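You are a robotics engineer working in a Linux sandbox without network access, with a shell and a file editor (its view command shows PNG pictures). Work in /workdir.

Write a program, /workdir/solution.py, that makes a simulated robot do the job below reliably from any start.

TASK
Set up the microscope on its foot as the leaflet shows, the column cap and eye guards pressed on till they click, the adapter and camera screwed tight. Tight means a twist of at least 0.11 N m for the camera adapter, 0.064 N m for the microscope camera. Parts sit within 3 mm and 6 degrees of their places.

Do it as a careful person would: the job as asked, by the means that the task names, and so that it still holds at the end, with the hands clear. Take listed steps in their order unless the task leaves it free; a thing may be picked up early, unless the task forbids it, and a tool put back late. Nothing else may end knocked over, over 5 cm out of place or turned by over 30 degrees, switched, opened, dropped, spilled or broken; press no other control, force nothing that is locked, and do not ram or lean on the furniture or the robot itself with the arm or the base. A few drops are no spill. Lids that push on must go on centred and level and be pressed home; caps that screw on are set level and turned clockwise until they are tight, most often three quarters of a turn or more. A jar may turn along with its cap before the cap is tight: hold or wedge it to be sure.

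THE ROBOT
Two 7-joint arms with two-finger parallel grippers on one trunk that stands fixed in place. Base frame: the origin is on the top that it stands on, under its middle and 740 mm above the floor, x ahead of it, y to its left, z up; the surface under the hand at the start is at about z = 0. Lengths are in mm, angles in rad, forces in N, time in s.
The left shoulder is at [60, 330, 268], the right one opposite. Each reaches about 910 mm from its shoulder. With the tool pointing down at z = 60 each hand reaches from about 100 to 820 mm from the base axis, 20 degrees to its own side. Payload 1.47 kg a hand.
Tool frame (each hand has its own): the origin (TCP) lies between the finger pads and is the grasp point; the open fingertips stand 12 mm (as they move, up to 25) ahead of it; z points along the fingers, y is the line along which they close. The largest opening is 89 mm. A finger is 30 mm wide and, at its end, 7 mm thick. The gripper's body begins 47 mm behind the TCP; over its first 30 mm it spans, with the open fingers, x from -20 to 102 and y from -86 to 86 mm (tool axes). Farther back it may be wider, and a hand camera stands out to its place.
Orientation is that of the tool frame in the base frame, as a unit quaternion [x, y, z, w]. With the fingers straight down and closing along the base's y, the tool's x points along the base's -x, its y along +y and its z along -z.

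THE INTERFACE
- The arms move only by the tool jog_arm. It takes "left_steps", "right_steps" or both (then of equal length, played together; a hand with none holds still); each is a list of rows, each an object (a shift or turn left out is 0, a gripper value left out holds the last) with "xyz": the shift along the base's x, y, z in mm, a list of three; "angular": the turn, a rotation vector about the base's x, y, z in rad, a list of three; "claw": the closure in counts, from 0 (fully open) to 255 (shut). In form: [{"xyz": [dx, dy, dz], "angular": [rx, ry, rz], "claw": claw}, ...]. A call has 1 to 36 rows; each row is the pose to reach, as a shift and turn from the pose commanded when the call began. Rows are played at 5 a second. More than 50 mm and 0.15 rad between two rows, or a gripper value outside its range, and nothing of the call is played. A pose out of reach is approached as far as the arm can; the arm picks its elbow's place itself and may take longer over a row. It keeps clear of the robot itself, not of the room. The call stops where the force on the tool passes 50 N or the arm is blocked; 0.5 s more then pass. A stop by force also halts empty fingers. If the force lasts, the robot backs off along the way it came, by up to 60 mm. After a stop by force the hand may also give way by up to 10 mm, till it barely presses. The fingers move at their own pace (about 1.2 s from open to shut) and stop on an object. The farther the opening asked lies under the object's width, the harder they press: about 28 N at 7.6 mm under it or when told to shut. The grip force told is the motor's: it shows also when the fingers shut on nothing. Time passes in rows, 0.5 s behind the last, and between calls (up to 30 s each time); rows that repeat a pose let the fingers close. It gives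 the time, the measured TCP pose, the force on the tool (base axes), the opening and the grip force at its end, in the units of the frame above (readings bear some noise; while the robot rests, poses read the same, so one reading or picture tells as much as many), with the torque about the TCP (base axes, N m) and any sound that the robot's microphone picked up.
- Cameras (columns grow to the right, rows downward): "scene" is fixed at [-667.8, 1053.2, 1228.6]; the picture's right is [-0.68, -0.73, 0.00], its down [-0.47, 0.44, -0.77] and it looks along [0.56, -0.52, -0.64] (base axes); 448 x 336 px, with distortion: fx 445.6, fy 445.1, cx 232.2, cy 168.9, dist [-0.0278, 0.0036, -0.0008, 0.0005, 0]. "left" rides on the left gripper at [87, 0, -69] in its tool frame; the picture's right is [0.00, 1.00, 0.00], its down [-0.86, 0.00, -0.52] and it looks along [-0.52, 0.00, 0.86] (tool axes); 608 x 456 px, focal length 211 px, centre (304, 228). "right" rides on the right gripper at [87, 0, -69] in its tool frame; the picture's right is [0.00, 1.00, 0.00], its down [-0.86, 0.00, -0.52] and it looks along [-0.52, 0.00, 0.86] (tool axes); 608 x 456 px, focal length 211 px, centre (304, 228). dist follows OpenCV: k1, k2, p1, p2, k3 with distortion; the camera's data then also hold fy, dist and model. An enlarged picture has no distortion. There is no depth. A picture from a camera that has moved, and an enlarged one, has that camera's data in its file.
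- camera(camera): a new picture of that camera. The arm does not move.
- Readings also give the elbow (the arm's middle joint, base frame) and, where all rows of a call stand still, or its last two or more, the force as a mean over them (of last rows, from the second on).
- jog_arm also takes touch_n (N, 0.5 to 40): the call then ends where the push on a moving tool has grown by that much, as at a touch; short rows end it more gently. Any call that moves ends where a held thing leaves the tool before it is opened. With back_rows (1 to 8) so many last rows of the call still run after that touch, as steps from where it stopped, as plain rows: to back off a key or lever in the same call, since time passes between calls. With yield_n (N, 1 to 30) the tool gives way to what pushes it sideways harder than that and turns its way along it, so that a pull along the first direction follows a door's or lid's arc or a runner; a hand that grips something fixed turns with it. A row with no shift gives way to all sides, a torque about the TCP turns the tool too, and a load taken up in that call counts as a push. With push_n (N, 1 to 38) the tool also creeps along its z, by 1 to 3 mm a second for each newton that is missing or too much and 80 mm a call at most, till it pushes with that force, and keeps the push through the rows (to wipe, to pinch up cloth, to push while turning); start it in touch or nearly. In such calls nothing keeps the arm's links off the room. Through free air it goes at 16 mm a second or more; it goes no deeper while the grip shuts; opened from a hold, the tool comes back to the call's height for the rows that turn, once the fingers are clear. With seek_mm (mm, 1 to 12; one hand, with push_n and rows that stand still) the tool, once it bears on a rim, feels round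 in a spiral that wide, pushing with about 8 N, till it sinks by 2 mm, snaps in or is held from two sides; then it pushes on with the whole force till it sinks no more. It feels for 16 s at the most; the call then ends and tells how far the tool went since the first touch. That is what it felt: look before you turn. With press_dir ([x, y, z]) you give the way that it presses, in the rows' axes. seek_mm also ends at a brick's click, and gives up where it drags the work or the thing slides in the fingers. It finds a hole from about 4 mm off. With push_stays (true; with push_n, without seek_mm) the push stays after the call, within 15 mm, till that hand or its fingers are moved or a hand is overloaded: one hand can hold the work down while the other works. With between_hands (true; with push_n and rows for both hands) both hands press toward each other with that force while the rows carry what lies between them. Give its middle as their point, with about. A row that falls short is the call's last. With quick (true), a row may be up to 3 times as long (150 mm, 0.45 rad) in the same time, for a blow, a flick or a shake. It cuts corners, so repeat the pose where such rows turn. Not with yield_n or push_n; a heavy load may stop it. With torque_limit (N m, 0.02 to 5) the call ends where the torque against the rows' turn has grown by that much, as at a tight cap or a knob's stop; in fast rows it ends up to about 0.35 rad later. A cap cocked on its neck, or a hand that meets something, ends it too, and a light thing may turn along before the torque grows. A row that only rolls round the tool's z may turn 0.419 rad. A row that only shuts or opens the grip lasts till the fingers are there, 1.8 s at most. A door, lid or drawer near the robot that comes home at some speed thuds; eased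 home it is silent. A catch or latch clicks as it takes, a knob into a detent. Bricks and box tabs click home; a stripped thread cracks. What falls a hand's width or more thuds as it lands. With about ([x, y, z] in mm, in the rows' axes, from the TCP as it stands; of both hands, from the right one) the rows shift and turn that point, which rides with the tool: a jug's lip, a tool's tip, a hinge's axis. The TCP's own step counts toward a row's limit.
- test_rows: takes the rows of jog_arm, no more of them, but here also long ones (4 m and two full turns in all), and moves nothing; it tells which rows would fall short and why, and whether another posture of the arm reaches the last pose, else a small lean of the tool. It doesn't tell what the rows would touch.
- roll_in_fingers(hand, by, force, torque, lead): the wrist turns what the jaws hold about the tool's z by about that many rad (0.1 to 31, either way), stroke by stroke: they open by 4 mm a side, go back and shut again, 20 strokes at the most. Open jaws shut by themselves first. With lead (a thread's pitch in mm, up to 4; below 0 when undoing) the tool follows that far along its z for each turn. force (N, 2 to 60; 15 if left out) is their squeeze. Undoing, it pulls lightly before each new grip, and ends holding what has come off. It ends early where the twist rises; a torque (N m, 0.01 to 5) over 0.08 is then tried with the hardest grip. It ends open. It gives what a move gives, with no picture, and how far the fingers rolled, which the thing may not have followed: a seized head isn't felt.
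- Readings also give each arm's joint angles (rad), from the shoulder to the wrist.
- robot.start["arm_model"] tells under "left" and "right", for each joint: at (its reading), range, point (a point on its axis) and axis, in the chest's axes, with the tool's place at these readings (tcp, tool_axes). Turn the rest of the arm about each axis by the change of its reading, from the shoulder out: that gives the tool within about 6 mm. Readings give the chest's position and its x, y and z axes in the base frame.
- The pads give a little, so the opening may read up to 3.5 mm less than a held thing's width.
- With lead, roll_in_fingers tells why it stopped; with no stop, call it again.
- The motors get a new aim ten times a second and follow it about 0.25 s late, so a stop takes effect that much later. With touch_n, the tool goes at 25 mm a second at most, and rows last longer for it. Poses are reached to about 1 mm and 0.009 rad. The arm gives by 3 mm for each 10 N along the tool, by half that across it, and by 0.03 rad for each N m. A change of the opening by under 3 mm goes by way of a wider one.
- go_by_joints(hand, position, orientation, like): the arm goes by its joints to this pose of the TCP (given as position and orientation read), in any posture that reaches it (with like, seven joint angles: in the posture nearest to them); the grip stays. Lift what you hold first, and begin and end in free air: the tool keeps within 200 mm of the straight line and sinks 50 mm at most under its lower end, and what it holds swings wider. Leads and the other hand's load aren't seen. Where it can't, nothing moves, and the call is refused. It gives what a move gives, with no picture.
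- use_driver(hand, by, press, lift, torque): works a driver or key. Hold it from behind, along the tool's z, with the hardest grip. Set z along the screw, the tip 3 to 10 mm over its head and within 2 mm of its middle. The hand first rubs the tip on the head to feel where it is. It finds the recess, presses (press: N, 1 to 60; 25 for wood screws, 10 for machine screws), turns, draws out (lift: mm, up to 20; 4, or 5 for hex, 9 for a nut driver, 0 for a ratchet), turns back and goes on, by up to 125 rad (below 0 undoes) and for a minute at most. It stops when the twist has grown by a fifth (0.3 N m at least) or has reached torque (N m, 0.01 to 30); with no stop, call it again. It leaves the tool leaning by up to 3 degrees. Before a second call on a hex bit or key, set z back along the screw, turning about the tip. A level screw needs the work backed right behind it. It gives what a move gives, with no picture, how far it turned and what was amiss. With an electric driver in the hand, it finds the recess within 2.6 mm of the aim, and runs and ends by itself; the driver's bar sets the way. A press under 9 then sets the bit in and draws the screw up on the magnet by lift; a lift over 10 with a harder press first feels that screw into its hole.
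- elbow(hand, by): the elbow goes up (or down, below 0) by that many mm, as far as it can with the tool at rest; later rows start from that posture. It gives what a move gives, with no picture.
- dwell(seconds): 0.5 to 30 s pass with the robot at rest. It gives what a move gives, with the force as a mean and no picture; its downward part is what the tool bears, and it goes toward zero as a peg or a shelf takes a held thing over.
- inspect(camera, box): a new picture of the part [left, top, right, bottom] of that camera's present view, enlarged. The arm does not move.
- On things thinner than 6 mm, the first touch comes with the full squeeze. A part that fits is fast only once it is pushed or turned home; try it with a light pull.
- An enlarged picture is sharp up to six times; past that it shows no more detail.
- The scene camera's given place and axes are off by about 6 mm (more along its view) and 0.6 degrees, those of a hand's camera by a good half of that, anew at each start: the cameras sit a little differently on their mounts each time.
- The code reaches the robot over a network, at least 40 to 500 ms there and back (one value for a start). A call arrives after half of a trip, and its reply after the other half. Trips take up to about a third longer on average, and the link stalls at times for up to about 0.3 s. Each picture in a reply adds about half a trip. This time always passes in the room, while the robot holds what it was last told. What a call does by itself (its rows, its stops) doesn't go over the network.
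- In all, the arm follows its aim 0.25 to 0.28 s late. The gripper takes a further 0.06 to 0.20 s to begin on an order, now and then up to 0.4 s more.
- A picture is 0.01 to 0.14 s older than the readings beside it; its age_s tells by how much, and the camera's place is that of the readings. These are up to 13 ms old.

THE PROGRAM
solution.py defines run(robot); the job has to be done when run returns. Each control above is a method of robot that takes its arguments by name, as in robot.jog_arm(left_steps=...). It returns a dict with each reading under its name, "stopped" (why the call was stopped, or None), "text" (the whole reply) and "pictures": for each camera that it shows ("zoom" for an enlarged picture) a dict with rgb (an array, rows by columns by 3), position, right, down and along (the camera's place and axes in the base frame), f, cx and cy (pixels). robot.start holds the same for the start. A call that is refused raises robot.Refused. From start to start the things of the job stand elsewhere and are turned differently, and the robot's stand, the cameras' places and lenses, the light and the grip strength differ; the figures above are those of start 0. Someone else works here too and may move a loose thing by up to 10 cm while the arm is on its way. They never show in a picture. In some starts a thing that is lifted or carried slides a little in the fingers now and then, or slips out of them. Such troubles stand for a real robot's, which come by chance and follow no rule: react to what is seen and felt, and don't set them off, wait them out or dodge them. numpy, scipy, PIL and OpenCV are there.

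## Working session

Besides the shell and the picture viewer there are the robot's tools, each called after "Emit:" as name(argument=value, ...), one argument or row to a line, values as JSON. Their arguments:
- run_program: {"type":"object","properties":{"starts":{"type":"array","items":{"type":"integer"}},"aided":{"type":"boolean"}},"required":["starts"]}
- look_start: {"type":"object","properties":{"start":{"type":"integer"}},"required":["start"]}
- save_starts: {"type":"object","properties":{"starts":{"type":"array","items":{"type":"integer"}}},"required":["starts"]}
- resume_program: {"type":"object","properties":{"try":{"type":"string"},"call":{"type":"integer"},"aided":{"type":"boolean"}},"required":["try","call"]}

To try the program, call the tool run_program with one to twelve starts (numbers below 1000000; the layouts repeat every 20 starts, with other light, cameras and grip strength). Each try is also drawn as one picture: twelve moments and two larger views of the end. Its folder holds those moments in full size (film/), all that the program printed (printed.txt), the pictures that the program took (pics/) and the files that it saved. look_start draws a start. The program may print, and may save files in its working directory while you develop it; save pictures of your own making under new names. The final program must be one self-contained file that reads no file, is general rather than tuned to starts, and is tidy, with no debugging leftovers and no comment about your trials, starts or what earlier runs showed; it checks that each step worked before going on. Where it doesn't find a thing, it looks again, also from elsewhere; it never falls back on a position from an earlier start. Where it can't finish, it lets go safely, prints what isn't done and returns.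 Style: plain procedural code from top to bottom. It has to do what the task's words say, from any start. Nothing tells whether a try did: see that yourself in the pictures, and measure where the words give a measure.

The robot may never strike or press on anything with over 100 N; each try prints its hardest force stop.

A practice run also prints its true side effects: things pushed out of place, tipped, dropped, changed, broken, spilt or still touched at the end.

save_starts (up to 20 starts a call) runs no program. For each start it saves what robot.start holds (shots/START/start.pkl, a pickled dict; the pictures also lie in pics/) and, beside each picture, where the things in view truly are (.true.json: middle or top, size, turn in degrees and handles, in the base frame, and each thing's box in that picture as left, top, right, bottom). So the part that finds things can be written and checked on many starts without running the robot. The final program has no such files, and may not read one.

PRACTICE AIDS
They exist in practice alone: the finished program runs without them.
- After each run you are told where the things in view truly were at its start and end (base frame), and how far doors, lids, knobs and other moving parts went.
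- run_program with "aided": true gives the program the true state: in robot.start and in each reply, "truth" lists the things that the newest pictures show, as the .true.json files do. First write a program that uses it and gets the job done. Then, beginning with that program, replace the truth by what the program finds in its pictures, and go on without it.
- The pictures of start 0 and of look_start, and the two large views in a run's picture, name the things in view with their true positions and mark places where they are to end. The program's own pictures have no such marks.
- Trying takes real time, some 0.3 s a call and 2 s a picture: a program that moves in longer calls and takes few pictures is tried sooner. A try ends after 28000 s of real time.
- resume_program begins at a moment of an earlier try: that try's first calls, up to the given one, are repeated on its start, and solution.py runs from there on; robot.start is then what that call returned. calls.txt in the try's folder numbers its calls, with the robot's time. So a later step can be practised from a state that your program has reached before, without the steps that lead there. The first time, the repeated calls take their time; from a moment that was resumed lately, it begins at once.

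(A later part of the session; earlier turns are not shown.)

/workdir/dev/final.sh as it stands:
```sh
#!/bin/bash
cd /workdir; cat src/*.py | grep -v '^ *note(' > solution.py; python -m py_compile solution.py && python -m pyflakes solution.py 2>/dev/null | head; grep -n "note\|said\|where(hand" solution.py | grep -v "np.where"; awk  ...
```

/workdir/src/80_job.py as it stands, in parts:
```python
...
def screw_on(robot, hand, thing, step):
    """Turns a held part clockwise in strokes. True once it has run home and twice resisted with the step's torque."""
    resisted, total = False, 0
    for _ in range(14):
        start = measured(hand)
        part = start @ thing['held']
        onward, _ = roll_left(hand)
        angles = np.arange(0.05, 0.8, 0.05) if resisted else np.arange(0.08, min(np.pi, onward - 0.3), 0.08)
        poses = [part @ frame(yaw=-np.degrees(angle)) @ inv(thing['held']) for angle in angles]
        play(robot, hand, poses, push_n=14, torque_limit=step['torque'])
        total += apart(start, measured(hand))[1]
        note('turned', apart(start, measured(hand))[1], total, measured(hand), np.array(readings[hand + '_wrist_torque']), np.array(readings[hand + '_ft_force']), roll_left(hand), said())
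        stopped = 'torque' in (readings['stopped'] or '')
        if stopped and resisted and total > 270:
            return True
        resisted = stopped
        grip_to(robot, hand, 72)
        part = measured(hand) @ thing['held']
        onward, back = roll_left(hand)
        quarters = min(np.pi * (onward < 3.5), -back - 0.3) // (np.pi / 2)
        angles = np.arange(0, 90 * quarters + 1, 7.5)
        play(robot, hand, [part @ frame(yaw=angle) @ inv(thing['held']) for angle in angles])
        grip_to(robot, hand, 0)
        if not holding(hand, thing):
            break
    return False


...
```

```bash
cd /workdir && sed -i 's/push_n=14, torque_limit/push_n=5, torque_limit/' src/80_job.py && sed -i '86s/outward/radial/;91s/outward/radial/;92s/outward/radial/;97s/outward/radial/' src/25_arms.py && grep -n "radial" src/*.py; dev/final.sh; python dev/lint.py | grep -v shadow; sed -n 1,560p solution.py
```

```text
src/25_arms.py:86:        radial = unit(wrist * [1, 1, 0])
src/25_arms.py:91:        forearm = radial * np.sin(lean + elbow)[..., None] + UP * np.cos(lean + elbow)[..., None]
src/25_arms.py:92:    hinge, level = np.cross(offset, z), np.cross(UP, radial)
src/25_arms.py:97:    joints = [angle([1, 0, 0], radial, -UP), lean, 0 * lean, elbow, angle(level, hinge, -forearm),
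1995 solution.py
unused globals ['run']
"""Sets up the stereo microscope on its foot, in the leaflet's order.

Every part is described by a few rounded blocks. The hand cameras find the parts by their colours and measure them
by their edges: on the table, between the fingers and in their seats. For each step the easier hand and grip are
chosen; a part that is out of reach is first moved to a free spot, and one that has fallen over is stood up by
passing it from hand to hand. Lengths are in mm, and angles in degrees unless they come from or go to the robot.
"""

import contextlib
import functools
import itertools

import cv2
import numpy as np
from scipy.ndimage import minimum_filter1d
from scipy.spatial import ConvexHull
from scipy.spatial.transform import Rotation


# ------------------------------------------------------------------ frames

UP = np.array([0, 0, 1.])


def frame(x=0., y=0., z=0., yaw=0., pitch=0., roll=0.):
    """A pose as a 4 x 4 matrix, from mm and degrees."""
    T = np.eye(4)
    T[:3, :3] = Rotation.from_euler('ZYX', [yaw, pitch, roll], degrees=True).as_matrix()
    T[:3, 3] = x, y, z
    return T


def nudge(step):
    """A pose from a shift and a rotation vector."""
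    T = np.eye(4)
    T[:3, :3] = cv2.Rodrigues(np.array(step[3:6], float))[0]
    T[:3, 3] = step[:3]
    return T


def turning(direction, onto):
    """The least turn that brings one direction onto another."""
    T = np.eye(4)
    T[:3, :3] = Rotation.align_vectors([onto], [direction])[0].as_matrix()
    return T


def turn_of(T):
    return Rotation.from_matrix(T[:3, :3]).as_rotvec()


def inv(T):
    return np.linalg.inv(T)


def step_to(A, B):
    """The shift and rotation vector that lead from one pose to another, in the first one's frame."""
    return np.append(inv(A)[:3] @ B[:, 3], turn_of(inv(A) @ B))


def turned(pose, count):
    """A pose turned about its own z to so many even steps."""
    return pose @ np.array([frame(yaw=yaw) for yaw in np.arange(0, 360, 360 / count)])


def carry(T, points):
    points = np.asarray(points, float)
    return cv2.transform(points.reshape(-1, 1, 3), T[:3]).reshape(points.shape) if points.size else points


def shifted(T, by):
    U = T.copy()
    U[..., :3, 3] += by
    return U


def norm(v):
    return np.sqrt(np.einsum('...i,...i', v, v))


def unit(v):
    return v / (norm(v)[..., None] + 1e-12)


def apart(A, B):
    """Distance in mm and angle in degrees between two poses."""
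    return norm(A[:3, 3] - B[:3, 3]), np.degrees(norm(turn_of(inv(A) @ B)))


# ------------------------------------------------------------------ shapes

def outline(w, d, r, z):
    """36 points round a rectangle with rounded corners."""
    angle = (np.arange(4)[:, None] + np.linspace(0, 1, 9)) * np.pi / 2
    r = np.clip(r, 0.05, min(w, d) / 2 - 1e-3)
    x = np.array([[1], [-1], [-1], [1]]) * (w / 2 - r) + r * np.cos(angle)
    y = np.array([[1], [1], [-1], [-1]]) * (d / 2 - r) + r * np.sin(angle)
    return np.stack([x.ravel(), y.ravel(), np.full(36, float(z))], 1)


def block(shade, w, d, r, z0, z1, top=0., bottom=0., hole=None, at=np.eye(4)):
    """A rounded prism with bevels at its top and bottom, and points along its facets' edges.

    hole is (width, depth, corner radius, lead-in), open at the top.
    """
    rings = [(w - 2 * bottom, d - 2 * bottom, r - bottom, z0)] if bottom else []
    rings += [(w, d, r, z0 + bottom), (w, d, r, z1 - top)]
    if top:
        rings.append((w - 2 * top, d - 2 * top, r - top, z1))
    hull = np.concatenate([outline(*ring)[::2] for ring in rings])
    if hole:
        hw, hd, hr, lead = hole
        rings += [(hw + 2 * lead, hd + 2 * lead, hr + lead, z1), (hw, hd, hr, z1 - lead), (hw, hd, hr, z0)]
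    vertices = np.array([outline(*ring) for ring in rings])
    along, up = np.roll(vertices, -1, 1) - vertices, vertices[1:] - vertices[:-1]
    sides = unit(np.cross(along[:-1] + along[1:], up))
    flat = np.broadcast_to([0., 0., 1.], (1, 36, 3))
    facets = np.concatenate([-flat, sides, flat])
    start, step, one, other = (np.concatenate(pair).reshape(-1, 3) for pair in (
        (vertices, vertices[:-1]), (along, up), (facets[:-1], sides), (facets[1:], np.roll(sides, 1, 1))))
    counts = (norm(step) / 2 + np.arange(len(step)) * 0.618 % 1).astype(int) * (norm(step) > 0.1)
    k = np.repeat(np.arange(len(step)), counts)
    share = (np.concatenate([np.arange(count) for count in counts]) + 0.5) / counts[k]
    points, turn = start[k] + share[:, None] * step[k], at[:3, :3].T
    ring = np.concatenate([np.arange(len(rings)), np.arange(1, len(rings))]).repeat(36)[k]
    return {'shade': shade, 'into': inv(at), 'size': (w, d, r, z0, z1), 'bevel': max(top, bottom), 'hole': hole,
            'hull': carry(at, hull), 'points': carry(at, points), 'tangents': unit(step[k]) @ turn,
            'facets': (one[k] @ turn, other[k] @ turn), 'in hole': (ring == len(rings) - 1) & bool(hole)}


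def disc(shade, d, z0, z1, top=0., bottom=0., bore=None, at=np.eye(4)):
    """A round block; bore is (diameter, lead-in)."""
    return block(shade, d, d, d / 2, z0, z1, top, bottom, bore and (bore[0], bore[0], bore[0] / 2, bore[1]), at)


def rod(shade, d, start, end, top=0.):
    """A round block from one point to another."""
    along = np.subtract(end, start)
    return disc(shade, d, 0, norm(along), top, at=frame(*start) @ turning(UP, along))


def corner_distance(a, b):
    """Signed distance to a square corner, from those to its two faces."""
    return np.sqrt(np.maximum(a, 0) ** 2 + np.maximum(b, 0) ** 2) + np.minimum(np.maximum(a, b), 0)


def distance_to(shape, points):
    """Signed distance from points to a shape's blocks, their holes filled."""
    nearest = np.inf
    for solid in shape:
        w, d, r, z0, z1 = solid['size']
        local = carry(solid['into'], points)
        x, y, end = (np.abs(local[..., k] - centre) - half
                     for k, centre, half in ((0, 0, w / 2 - r), (1, 0, d / 2 - r), (2, (z0 + z1) / 2, (z1 - z0) / 2)))
        nearest = np.minimum(nearest, corner_distance(corner_distance(x, y) - r, end))
    return nearest


# The parts, each upright with its origin under the feature that it is fitted by.
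BOTH = (1, -1)
TUBES = [frame(side * 31, -41, 60.4, roll=35) for side in BOTH]
SHAPES = {
    'foot': [block('white', 164, 220, 20, 0, 18, 2),
             block('white', 53, 43, 6, 18, 78, hole=(36.6, 26.6, 0.3, 2), at=frame(y=80)),
             block('black', 90, 64, 3, 18, 20, hole=(81, 55, 0.3, 0.5), at=frame(y=-15))]
    + [block('metal', 8, 14, 1, 18, 31.3, 1, at=frame(side * 64, -15)) for side in BOTH],
    'clamp': [block('yellow', 80, 54, 3, 0, 12.5, 1, 1)]
    + [block('black', 10, 42.5, 1, 12.5, 15, at=frame(side * 31.4)) for side in BOTH]
    + [block('black', 10, 6, 1, 12.5, 15, at=frame(i * 23.2, j * 18.4)) for i in BOTH for j in BOTH],
    'board': [block('green', 52, 30, 1.5, 0, 1.6), block('metal', 19, 24, 0.3, 1.6, 3, at=frame(-13.5)),
              block('black', 12, 12, 0.2, 1.6, 2.6, at=frame(9))],
    'lamp': [block('black', 25.4, 31.4, 5, 0, 23, 1.5), rod('metal', 6.2, (0, 0, 23), (-3.9, 0, 43)),
             rod('metal', 6.2, (-3.9, 0, 43), (-0.9, 0, 57.2)), rod('metal', 6.2, (-0.9, 0, 57.2), (8.3, 0, 62.7)),
             rod('black', 15, (8.3, 0, 62.7), (22.5, 0, 51.6))],
    'column': [block('steel', 36, 26, 2, 0, 184, 1.5, 1.5), disc('metal', 14, 184, 194, 1.5),
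               block('black', 5, 26.4, 0.2, 20, 170)],
    'sleeve': [block('blue', 46.8, 36.8, 4.3, 0, 36, hole=(36.8, 26.8, 0.3, 1.6))],
    'bracket': [block('white', 50.8, 40.4, 5, 0, 64, hole=(36.8, 26.6, 0.3, 0.1)),
                block('white', 44.3, 44.6, 3, 0, 44, 2, at=frame(y=-44)),
                disc('white', 65.8, 0, 14.2, bore=(48, 2), at=frame(y=-95))]
    + [rod('black', 34.5, (side * 22, -42, 24), (side * 37.7, -42, 24), 2) for side in BOTH],
    'cap': [disc('black', 30, 0, 14, 2.7), disc('black', 14.4, -0.05, 0)],
    'zoom': [block('white', 54, 56, 7, 26.7, 83, 1.5, 1), disc('black', 46.6, 0, 26.7),
             block('metal', 32, 24, 2, 83, 96, 1.8)]
    + [rod('black', 24, (side * 27, 0, 42.4), (side * 37, 0, 42.4), 1.5) for side in BOTH],
    'head': [block('black', 53.8, 55.6, 3, 0, 15.3), block('white', 54, 72, 7, 15.3, 47.8, 3.9, 2, at=frame(y=8.3)),
             disc('metal', 22, 47.8, 55, 1.5, at=frame(y=22.4)), disc('black', 15.7, 55, 55.2, at=frame(y=22.4))]
    + [disc('black', 31.9, -22.9, 0, bore=(23.6, 1.5), at=tube) for tube in TUBES]
    + [disc('white', 38, -44, -22.9, 2.8, 3, at=tube) for tube in TUBES],
    'eyepiece': [disc('metal', 23, 0, 20, 0, 0.8), disc('black', 30.2, 20, 44, 0.8, 0.8),
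                 disc('black', 26, 44, 49, 1.5), disc('lens', 17.6, 49, 49.2)],
    'guard': [disc('black', 35, 0, 14, bore=(26.6, 2.2))],
    'adapter': [disc('metal', 32, 0, 30, 1.5), disc('black', 23.8, 30, 34.5, 1), disc('metal', 22.4, -0.05, 0)],
    'camera': [disc('black', 34, 0, 8, bore=(24.4, 0.1)), block('blue', 46, 46, 5, 8, 40, 1.5, 1.5)],
}

# How many turns about its axis leave a part looking the same.
SYMMETRY = {'foot': 1, 'clamp': 2, 'board': 1, 'lamp': 1, 'column': 2, 'sleeve': 2, 'bracket': 1, 'cap': 24,
            'zoom': 2, 'head': 1, 'eyepiece': 24, 'guard': 24, 'adapter': 24, 'camera': 4}

REVERSIBLE = ('sleeve', 'guard')      # the same at both ends
ALIKE = ('cap', 'guard')              # hard to tell apart from afar


# ------------------------------------------------------------------ arms

HANDS = ('left', 'right')
SIDE = {'left': 1, 'right': -1}
POST = [disc('black', 100, 0, 110, at=frame(-10)), block('black', 110, 56, 5, 85, 105, at=frame(22)),
        rod('black', 60, (0, 0, 100), (-165, 0, 730))]      # it stands between the arms
readings = {}       # the newest value of each reading


def measured(hand):
    T = np.eye(4)
    T[:3, :3] = Rotation.from_quat(readings[hand + '_orientation']).as_matrix()
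    T[:3, 3] = readings[hand + '_position']
    return T


def holding(hand, thing):
    """True while the fingers are shut on a part, even if it has slid to where it is thinner."""
    return 'held' in thing and readings[hand + '_finger_gap'] > 3 and readings[hand + '_grasp_force'] > 5


def roll_left(hand):
    """How far the tool can still turn about its z, in rad, one way and the other."""
    return readings[hand + " joints allow a turn about the tool's z of"]


def other_hand(hand):
    return HANDS[1 - HANDS.index(hand)]


def shoulder(hand):
    return np.add(readings['arm_model'][hand]['point'][0], readings['chest position'])


def finger_tip(gap):
    """How far the fingertips stand ahead of the TCP."""
    return np.sqrt(54.7 ** 2 - (gap / 2 - 9.4) ** 2) - 30


@functools.cache
def pedestals():
    return [disc('white', d, 0, height, at=frame(*shoulder(hand)[:2]))
            for hand in HANDS for d, height in ((126, 10), (95, 330))]


@functools.cache
def gripper_shape(gap):
    """The gripper's body and camera, then each finger's pad, back and link, in the tool frame."""
    tip = finger_tip(gap)
    shape = [block('black', 48, 106, 8, -80, -42), block('black', 70, 106, 20, -260, -80),
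             block('black', 26, 34, 1, -125, -80, at=frame(-47)), block('black', 38, 34, 1, -125, -62, at=frame(91))]
    for side in BOTH:
        shape += [block('black', 31, 9, 1, tip - 42, tip, at=frame(y=side * (gap / 2 + 4.5))),
                  block('black', 22, 15, 1, tip - 50, tip - 10, at=frame(y=side * (gap / 2 + 9))),
                  block('black', 24, 26, 1, 0, 52, at=frame(0, side * (gap / 2 + 4), tip - 44, roll=-side * 141))]
    return shape


def hanging(x, y, z, yaw):
    """The tool pointing down, with its camera looking toward yaw."""
    return frame(x, y, z, yaw, 180)


def parking(hand):
    return hanging(240, SIDE[hand] * 620, 340, -SIDE[hand] * 90)


def parked(hand):
    return apart(measured(hand), parking(hand))[0] < 20


def posture(hand, T):
    """The joint angles, with the elbow up, for a pose or a stack of poses, and points under the forearm.

    The angles are not a number where a pose is out of reach.
    """
    x, z = T[..., :3, 0], T[..., :3, 2]
    flange = T[..., :3, 3] - 247 * z - shoulder(hand)
    upper, lower = 293 + 52.5j, 342.5 - 77.5j       # the two links in the arm's plane: length, and offset across it
    forearm = unit(flange * [1, 1, 0])
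    for _ in range(6):
        offset = unit(forearm - z * (forearm * z).sum(-1)[..., None])
        wrist = flange - 76 * offset
        radial = unit(wrist * [1, 1, 0])
        target = wrist[..., 2] + 1j * norm(wrist[..., :2])
        cosine = (abs(target) ** 2 - abs(upper) ** 2 - abs(lower) ** 2) / (2 * abs(upper * lower))
        elbow = np.arccos(np.clip(cosine, -1, 1)) + np.angle(upper / lower)
        lean = np.angle(target / (upper + lower * np.exp(1j * elbow)))
        forearm = radial * np.sin(lean + elbow)[..., None] + UP * np.cos(lean + elbow)[..., None]
    hinge, level = np.cross(offset, z), np.cross(UP, radial)

    def angle(a, b, axis):
        return SIDE[hand] * np.arctan2((np.cross(a, b) * axis).sum(-1), (a * b).sum(-1))

    joints = [angle([1, 0, 0], radial, -UP), lean, 0 * lean, elbow, angle(level, hinge, -forearm),
              np.arccos((forearm * z).sum(-1)), angle(offset, x, -z)]
    underside = [shoulder(hand) + wrist - back * forearm + aside * level - [0, 0, 55 - abs(aside) / 2]
                 for back in range(-30, 240, 30) for aside in (-50, -25, 0, 25, 50)]
    return np.where(abs(cosine)[..., None] < 1, np.stack(joints, -1), np.nan), np.stack(underside, -2)


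def strain(hand, T):
    """How awkward a pose is for an arm: near 0 when easy, infinite when out of reach."""
    joints = posture(hand, T)[0]
    slack = np.minimum(joints - [-2.2, -1.9, -3, 0.55, -2.7, 0.1, -2.9], [2.2, 1.95, 3, 3.26, 2.7, 3, 2.9] - joints)
    return np.where((slack > 0).all(-1), (np.maximum(0, 1 - slack / 0.6) ** 2).sum(-1), np.inf)


def line(A, B, pace=40., turn=7.):
    """Poses from A (left out) to B, one a row, at most so many mm and degrees apart."""
    distance, angle = apart(A, B)
    count = int(max(distance / pace, angle / turn)) + 1
    return [A @ nudge(step_to(A, B) * (k + 1) / count) for k in range(count)]


def arc(hand, A, B):
    """Poses from A to B round the shoulder, turning the way that the last joint allows."""
    centre = shoulder(hand)
    (ax, ay, az), (bx, by, bz) = A[:3, 3] - centre, B[:3, 3] - centre
    start, swing = np.arctan2(ay, ax), np.arctan2(by, bx) - np.arctan2(ay, ax)
    roll = np.nan_to_num(posture(hand, B)[0][6] - readings[hand + '_joint angles'][6])
    yaw = np.degrees(swing + SIDE[hand] * roll)
    rest = turn_of(inv(A) @ frame(yaw=-yaw) @ B)
    ra, rb = np.hypot(ax, ay), np.hypot(bx, by)
    length = norm([swing * max(ra, rb), rb - ra, bz - az])
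    count = int(max(length / 40, (abs(yaw) + np.degrees(norm(rest))) / 7)) + 1
    poses = []
    for s in np.linspace(0, 1, count + 1)[1:]:
        T = frame(yaw=yaw * s) @ A @ nudge(np.append([0, 0, 0], rest * s))
        reach, bearing = ra + (rb - ra) * s, start + swing * s
        T[:3, 3] = centre + [reach * np.cos(bearing), reach * np.sin(bearing), az + (bz - az) * s]
        poses.append(T)
    return poses


def rows_for(hand, poses, gap=None):
    """Poses as rows; a turn of more than half a circle stays one."""
    start, turn, rows = measured(hand), np.zeros(3), []
    claw = {} if gap is None else {'claw': int(np.clip(round(255 * (1 - gap / 89)), 0, 255))}
    for T in poses:
        short = turn_of(T @ inv(start))
        turn = min(short, short - 2 * np.pi * unit(short), key=lambda option: norm(option - turn))
        rows.append({'xyz': (T - start)[:3, 3].tolist(), 'angular': turn.tolist(), **claw})
    return {hand + '_steps': rows}


def play(robot, hand, poses, gap=None, **options):
    """Plays poses as rows, with the fingers gap apart. True if the hand got to the last one without a stop."""
    while poses:
        poses = line(measured(hand), poses[0], 48, 8.4)[:-1] + poses
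        chunk, poses = poses[:20], poses[20:]
        readings.update(robot.jog_arm(**rows_for(hand, chunk, gap), **options))
        distance, angle = apart(chunk[-1], measured(hand))
        if readings['stopped'] or distance > 8 or angle > 3:
            return False
    return True


def grip_to(robot, hand, gap):
    play(robot, hand, [measured(hand)], gap)


def settle(robot, hand, goal, within=0.8):
    """Corrects a hand's pose till it reads within so many mm of a nearby goal."""
    for _ in range(3):
        distance, angle = apart(measured(hand), goal)
        if distance < within and angle < within:
            break
        play(robot, hand, line(measured(hand), goal))


# ------------------------------------------------------------------ pictures

SEEN = 0.55         # the share of a part's outline that has to be found in a picture
SURE = 1.3          # that share plus the fit of its colours, for a find to be beyond doubt
MOUNT = frame(87, 0, -69, yaw=90, roll=-31.16)      # a hand camera's nominal pose in its tool frame
mounts = {}         # each hand camera's pose in its tool frame
table_tints = {}    # the table's tint in each hand camera
templates = {}      # colour samples of the parts, by kind, rest and direction of view

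# Brightness, blueness and greenness, as logarithms relative to the table.
COLOURS = {'table': ((-0.25, 0.35), (-0.06, 0.05), (-0.04, 0.04)),
           'light': ((-0.2, 2), (0.09, 0.35), (-0.12, 0.02)),
           'grey': ((-0.75, 2), (-0.07, 0.35), (-0.12, 0.04)),
           'dull': ((-0.85, -0.15), (-0.07, 0.14), (-0.07, 0.04)),
           'black': ((-9, -0.52), (-0.4, 0.4), (-0.15, 0.15)),
           'blue': ((-9, 2), (0.38, 9), (-9, 0.04)),
           'green': ((-9, 0.2), (0.12, 9), (0.04, 9)),
           'yellow': ((-0.9, 2), (-9, -0.25), (0.06, 9))}
# The colour that each shade shows on top and on the side.
LOOKS = {'white': ('light', 'grey'), 'metal': ('light', 'grey'), 'steel': ('light', 'dull'), 'lens': ('blue', 'black')}
# The directions of the slabs whose common part stands in for a block when rays are traced.
SLABS = np.array([[np.cos(k * np.pi / 8), np.sin(k * np.pi / 8), 0] for k in range(8)] + [[0, 0, 1]])


def view_of(hand, picture, position, gap):
    """A hand camera's picture with the tool's pose at that moment."""
    axes = np.column_stack([picture['right'], picture['down'], picture['along']])
    tool = frame(*position)
    tool[:3, :3] = Rotation.from_matrix(axes).as_matrix() @ MOUNT[:3, :3].T
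    return {'hand': hand, 'tool': tool, 'gripper': gripper_shape(round(gap)), 'f': picture['f'],
            'centre': np.array([picture['cx'], picture['cy']]) - 0.5,
            'image': cv2.GaussianBlur(picture['rgb'].astype(np.float32), (0, 0), 0.7)}


def camera_pose(view):
    return view['tool'] @ mounts[view['hand']]


def project(view, points):
    """Pixels and depths of points in the base frame."""
    x, y, depth = np.moveaxis(carry(inv(camera_pose(view)), points), -1, 0)
    depth = np.maximum(depth, 1)
    return np.stack([x * view['f'] / depth + view['centre'][0], y * view['f'] / depth + view['centre'][1]], -1), depth


def rays(view, stride=1):
    """For each pixel, the point 1 mm ahead of the camera that it shows."""
    rows, columns = view['image'].shape[:2]
    pixels = np.stack(np.meshgrid(np.arange(0, columns, stride), np.arange(0, rows, stride)), -1)
    return carry(camera_pose(view), np.insert((pixels - view['centre']) / view['f'], 2, 1, -1))


def span(start, along, w, d, r, z0, z1):
    """Where rays enter and leave a prism, as shares of their length; start and along are taken across the slabs."""
    half = np.append(np.abs(SLABS[:8, :2]) @ [w / 2 - r, d / 2 - r] + r, (z1 - z0) / 2)
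    centre, reach = (SLABS[:, 2] * (z0 + z1) / 2 - start)[:, None] / along, half[:, None] / np.abs(along)
    return (centre - reach).max(0), (centre + reach).min(0)


def strikes(shape, eye, points, grow=0.):
    """For each block and each ray from the eye to a point, at what share of the ray they meet."""
    shares, sights = [], (points - eye).reshape(-1, 3).T
    for solid in shape:
        start, along = SLABS @ carry(solid['into'], eye), SLABS @ solid['into'][:3, :3] @ sights + 1e-9
        w, d, r, z0, z1 = solid['size']
        near, far = span(start, along, w + 2 * grow, d + 2 * grow, r, z0 - grow, z1 + grow)
        if solid['hole']:
            hw, hd, hr, _ = solid['hole']
            enters, leaves = span(start, along, hw - 2 * grow, hd - 2 * grow, hr - max(grow, 0), z0 - 9, z1 + 9)
            near = np.where(enters <= near, np.maximum(near, leaves), near)
        shares.append(np.where((near < far) & (near > 0), near, np.inf).reshape(points.shape[:-1]))
    return np.array(shares)


def tints(view):
    """Each pixel's brightness, blueness and greenness."""
    red, green, blue = np.moveaxis(np.log(view['image'] + 4), 2, 0)
    return np.stack([red, blue - red, green - (red + blue) / 2], -1)


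def learn_table_tint(hand, views):
    """Takes the commonest tint on the plane just before the robot as the table's."""
    samples = []
    for view in views:
        eye, ahead = camera_pose(view)[:3, 3], rays(view, 4)[:65]
        x = eye[0] + (ahead[..., 0] - eye[0]) * eye[2] / (eye[2] - ahead[..., 2])
        samples.append(tints(view)[::4, ::4][:65][(x > 50) & (x < 450)])
    samples = np.concatenate(samples)
    counts, edges = np.histogram(samples[:, 1], np.arange(-1, 1, 0.04))
    table_tints[hand] = np.median(samples[np.abs(samples[:, 1] - edges[counts.argmax()] - 0.02) < 0.05], 0)


def colours(view, *names):
    """How well each pixel fits one of these colours, from 0 to 1; 'open' is where the robot hides nothing."""
    if 'colours' not in view:
        tint = tints(view) - table_tints[view['hand']].astype(np.float32)
        plain = tint[::4, ::4][(np.abs(tint[::4, ::4]) < [0.5, 0.04, 0.03]).all(-1)]
        if len(plain) > 500:
            tint -= np.percentile(plain, [60, 50, 50], 0).diagonal()
        fits = {'open': 1}
        for name, ranges in COLOURS.items():
            fits[name] = np.prod([np.clip(np.minimum(plane - low, high - plane) / soft + 0.5, 0, 1)
                                  for plane, (low, high), soft in zip(cv2.split(tint), ranges, (0.2, 0.04, 0.03))], 0)
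        fits['grey'] *= 1 - 0.8 * fits['table']
        fits['dull'] *= 1 - 0.8 * fits['table']
        ahead, camera = rays(view, 4), camera_pose(view)
        shares = np.vstack([strikes(view['gripper'], mounts[view['hand']][:3, 3], carry(inv(view['tool']), ahead), 2),
                            strikes(pedestals() + POST, camera[:3, 3], ahead)])
        unhidden = cv2.resize(np.float32(np.isinf(shares).all(0)), tint.shape[1::-1])
        view['colours'] = {name: np.uint8(255 * unhidden * fit) for name, fit in fits.items()}
    return np.max([view['colours'][name] for name in names], 0) / np.float32(255)


def sample(plane, pixels, outside=0.):
    """A picture's values at pixels, which are given as rows by columns by 2."""
    pixels = pixels.astype(np.float32)
    return np.concatenate([cv2.remap(plane, pixels[k:k + 30000], None, cv2.INTER_LINEAR, borderValue=outside)
                           for k in range(0, len(pixels), 30000)])


def pick(planes, which, pixels):
    """The values nearest to pixels in a stack of pictures that have a blank rim of one pixel."""
    u, v = np.clip(pixels[..., 0] + 1.5, 0, 609).astype(int), np.clip(pixels[..., 1] + 1.5, 0, 457).astype(int)
    return planes.ravel()[(which * 458 + v) * 610 + u]


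# ------------------------------------------------------------------ finding parts by their colours

@functools.cache
def corners(kind):
    return np.concatenate([solid['hull'] for solid in SHAPES[kind]])


@functools.cache
def middle(kind):
    return (corners(kind).min(0) + corners(kind).max(0)) / 2


@functools.cache
def radius(kind):
    return norm(corners(kind) - middle(kind)).max()


@functools.cache
def mass_centre(kind):
    sizes = np.array([solid['size'] for solid in SHAPES[kind]])
    volumes = sizes[:, 0] * sizes[:, 1] * (sizes[:, 4] - sizes[:, 3])
    return np.average([solid['hull'].mean(0) for solid in SHAPES[kind]], 0, volumes)


@functools.cache
def rests(kind):
    """The poses in which a part can stand or lie on a level surface, upright first."""
    points = corners(kind) - mass_centre(kind)
    faces = ConvexHull(points).equations
    rocked = frame(roll=7) @ turned(np.eye(4), 120)
    poses = [np.eye(4)]
    for *down, offset in faces[np.argsort(-faces[:, 3])]:
        pose = turning(down, -UP)
        stable = (points @ (rocked @ pose)[:, 2, :3].T).min(0).max() < offset + 0.05
        new = all((turned(pose, SYMMETRY[kind])[:, 2] @ other[2]).max() < 0.975 for other in poses)
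        if stable and new and not (kind in REVERSIBLE and pose[2, 2] < -0.5):
            poses.append(pose)
    return [shifted(pose, [0, 0, -carry(pose, corners(kind))[:, 2].min()]) for pose in poses]


def own_colours(kind):
    return {name for solid in SHAPES[kind] for name in LOOKS.get(solid['shade'], [solid['shade']])}


def template(kind, rest, bearing, slope):
    """Points on and just round a resting part as seen from one direction, with the colour due at each."""
    key = kind, rest.round(2).tobytes(), bearing, slope
    if key not in templates:
        shape, size = SHAPES[kind], radius(kind) + 6
        towards = inv(rest) @ frame(*carry(rest, middle(kind)), yaw=bearing, pitch=slope)
        eye = carry(towards, [0, 0, 350])
        chance = np.random.default_rng(0)
        ends = carry(towards, chance.uniform(-size, size, (1500, 3)) * [1, 1, 0])
        shares = strikes(shape, eye, ends)
        grown = strikes(shape, eye, ends, 2.5 + size / 12).min(0)
        around_it = np.isfinite(grown) & np.isinf(strikes(shape, eye, ends, 1.5).min(0))
        hit = np.isfinite(shares.min(0))
        points = eye + (ends - eye) * np.where(hit, shares.min(0), np.minimum(grown, 2))[:, None]
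        on_top = distance_to(shape, points + rest[2, :3]) - distance_to(shape, points) > 0.6
```

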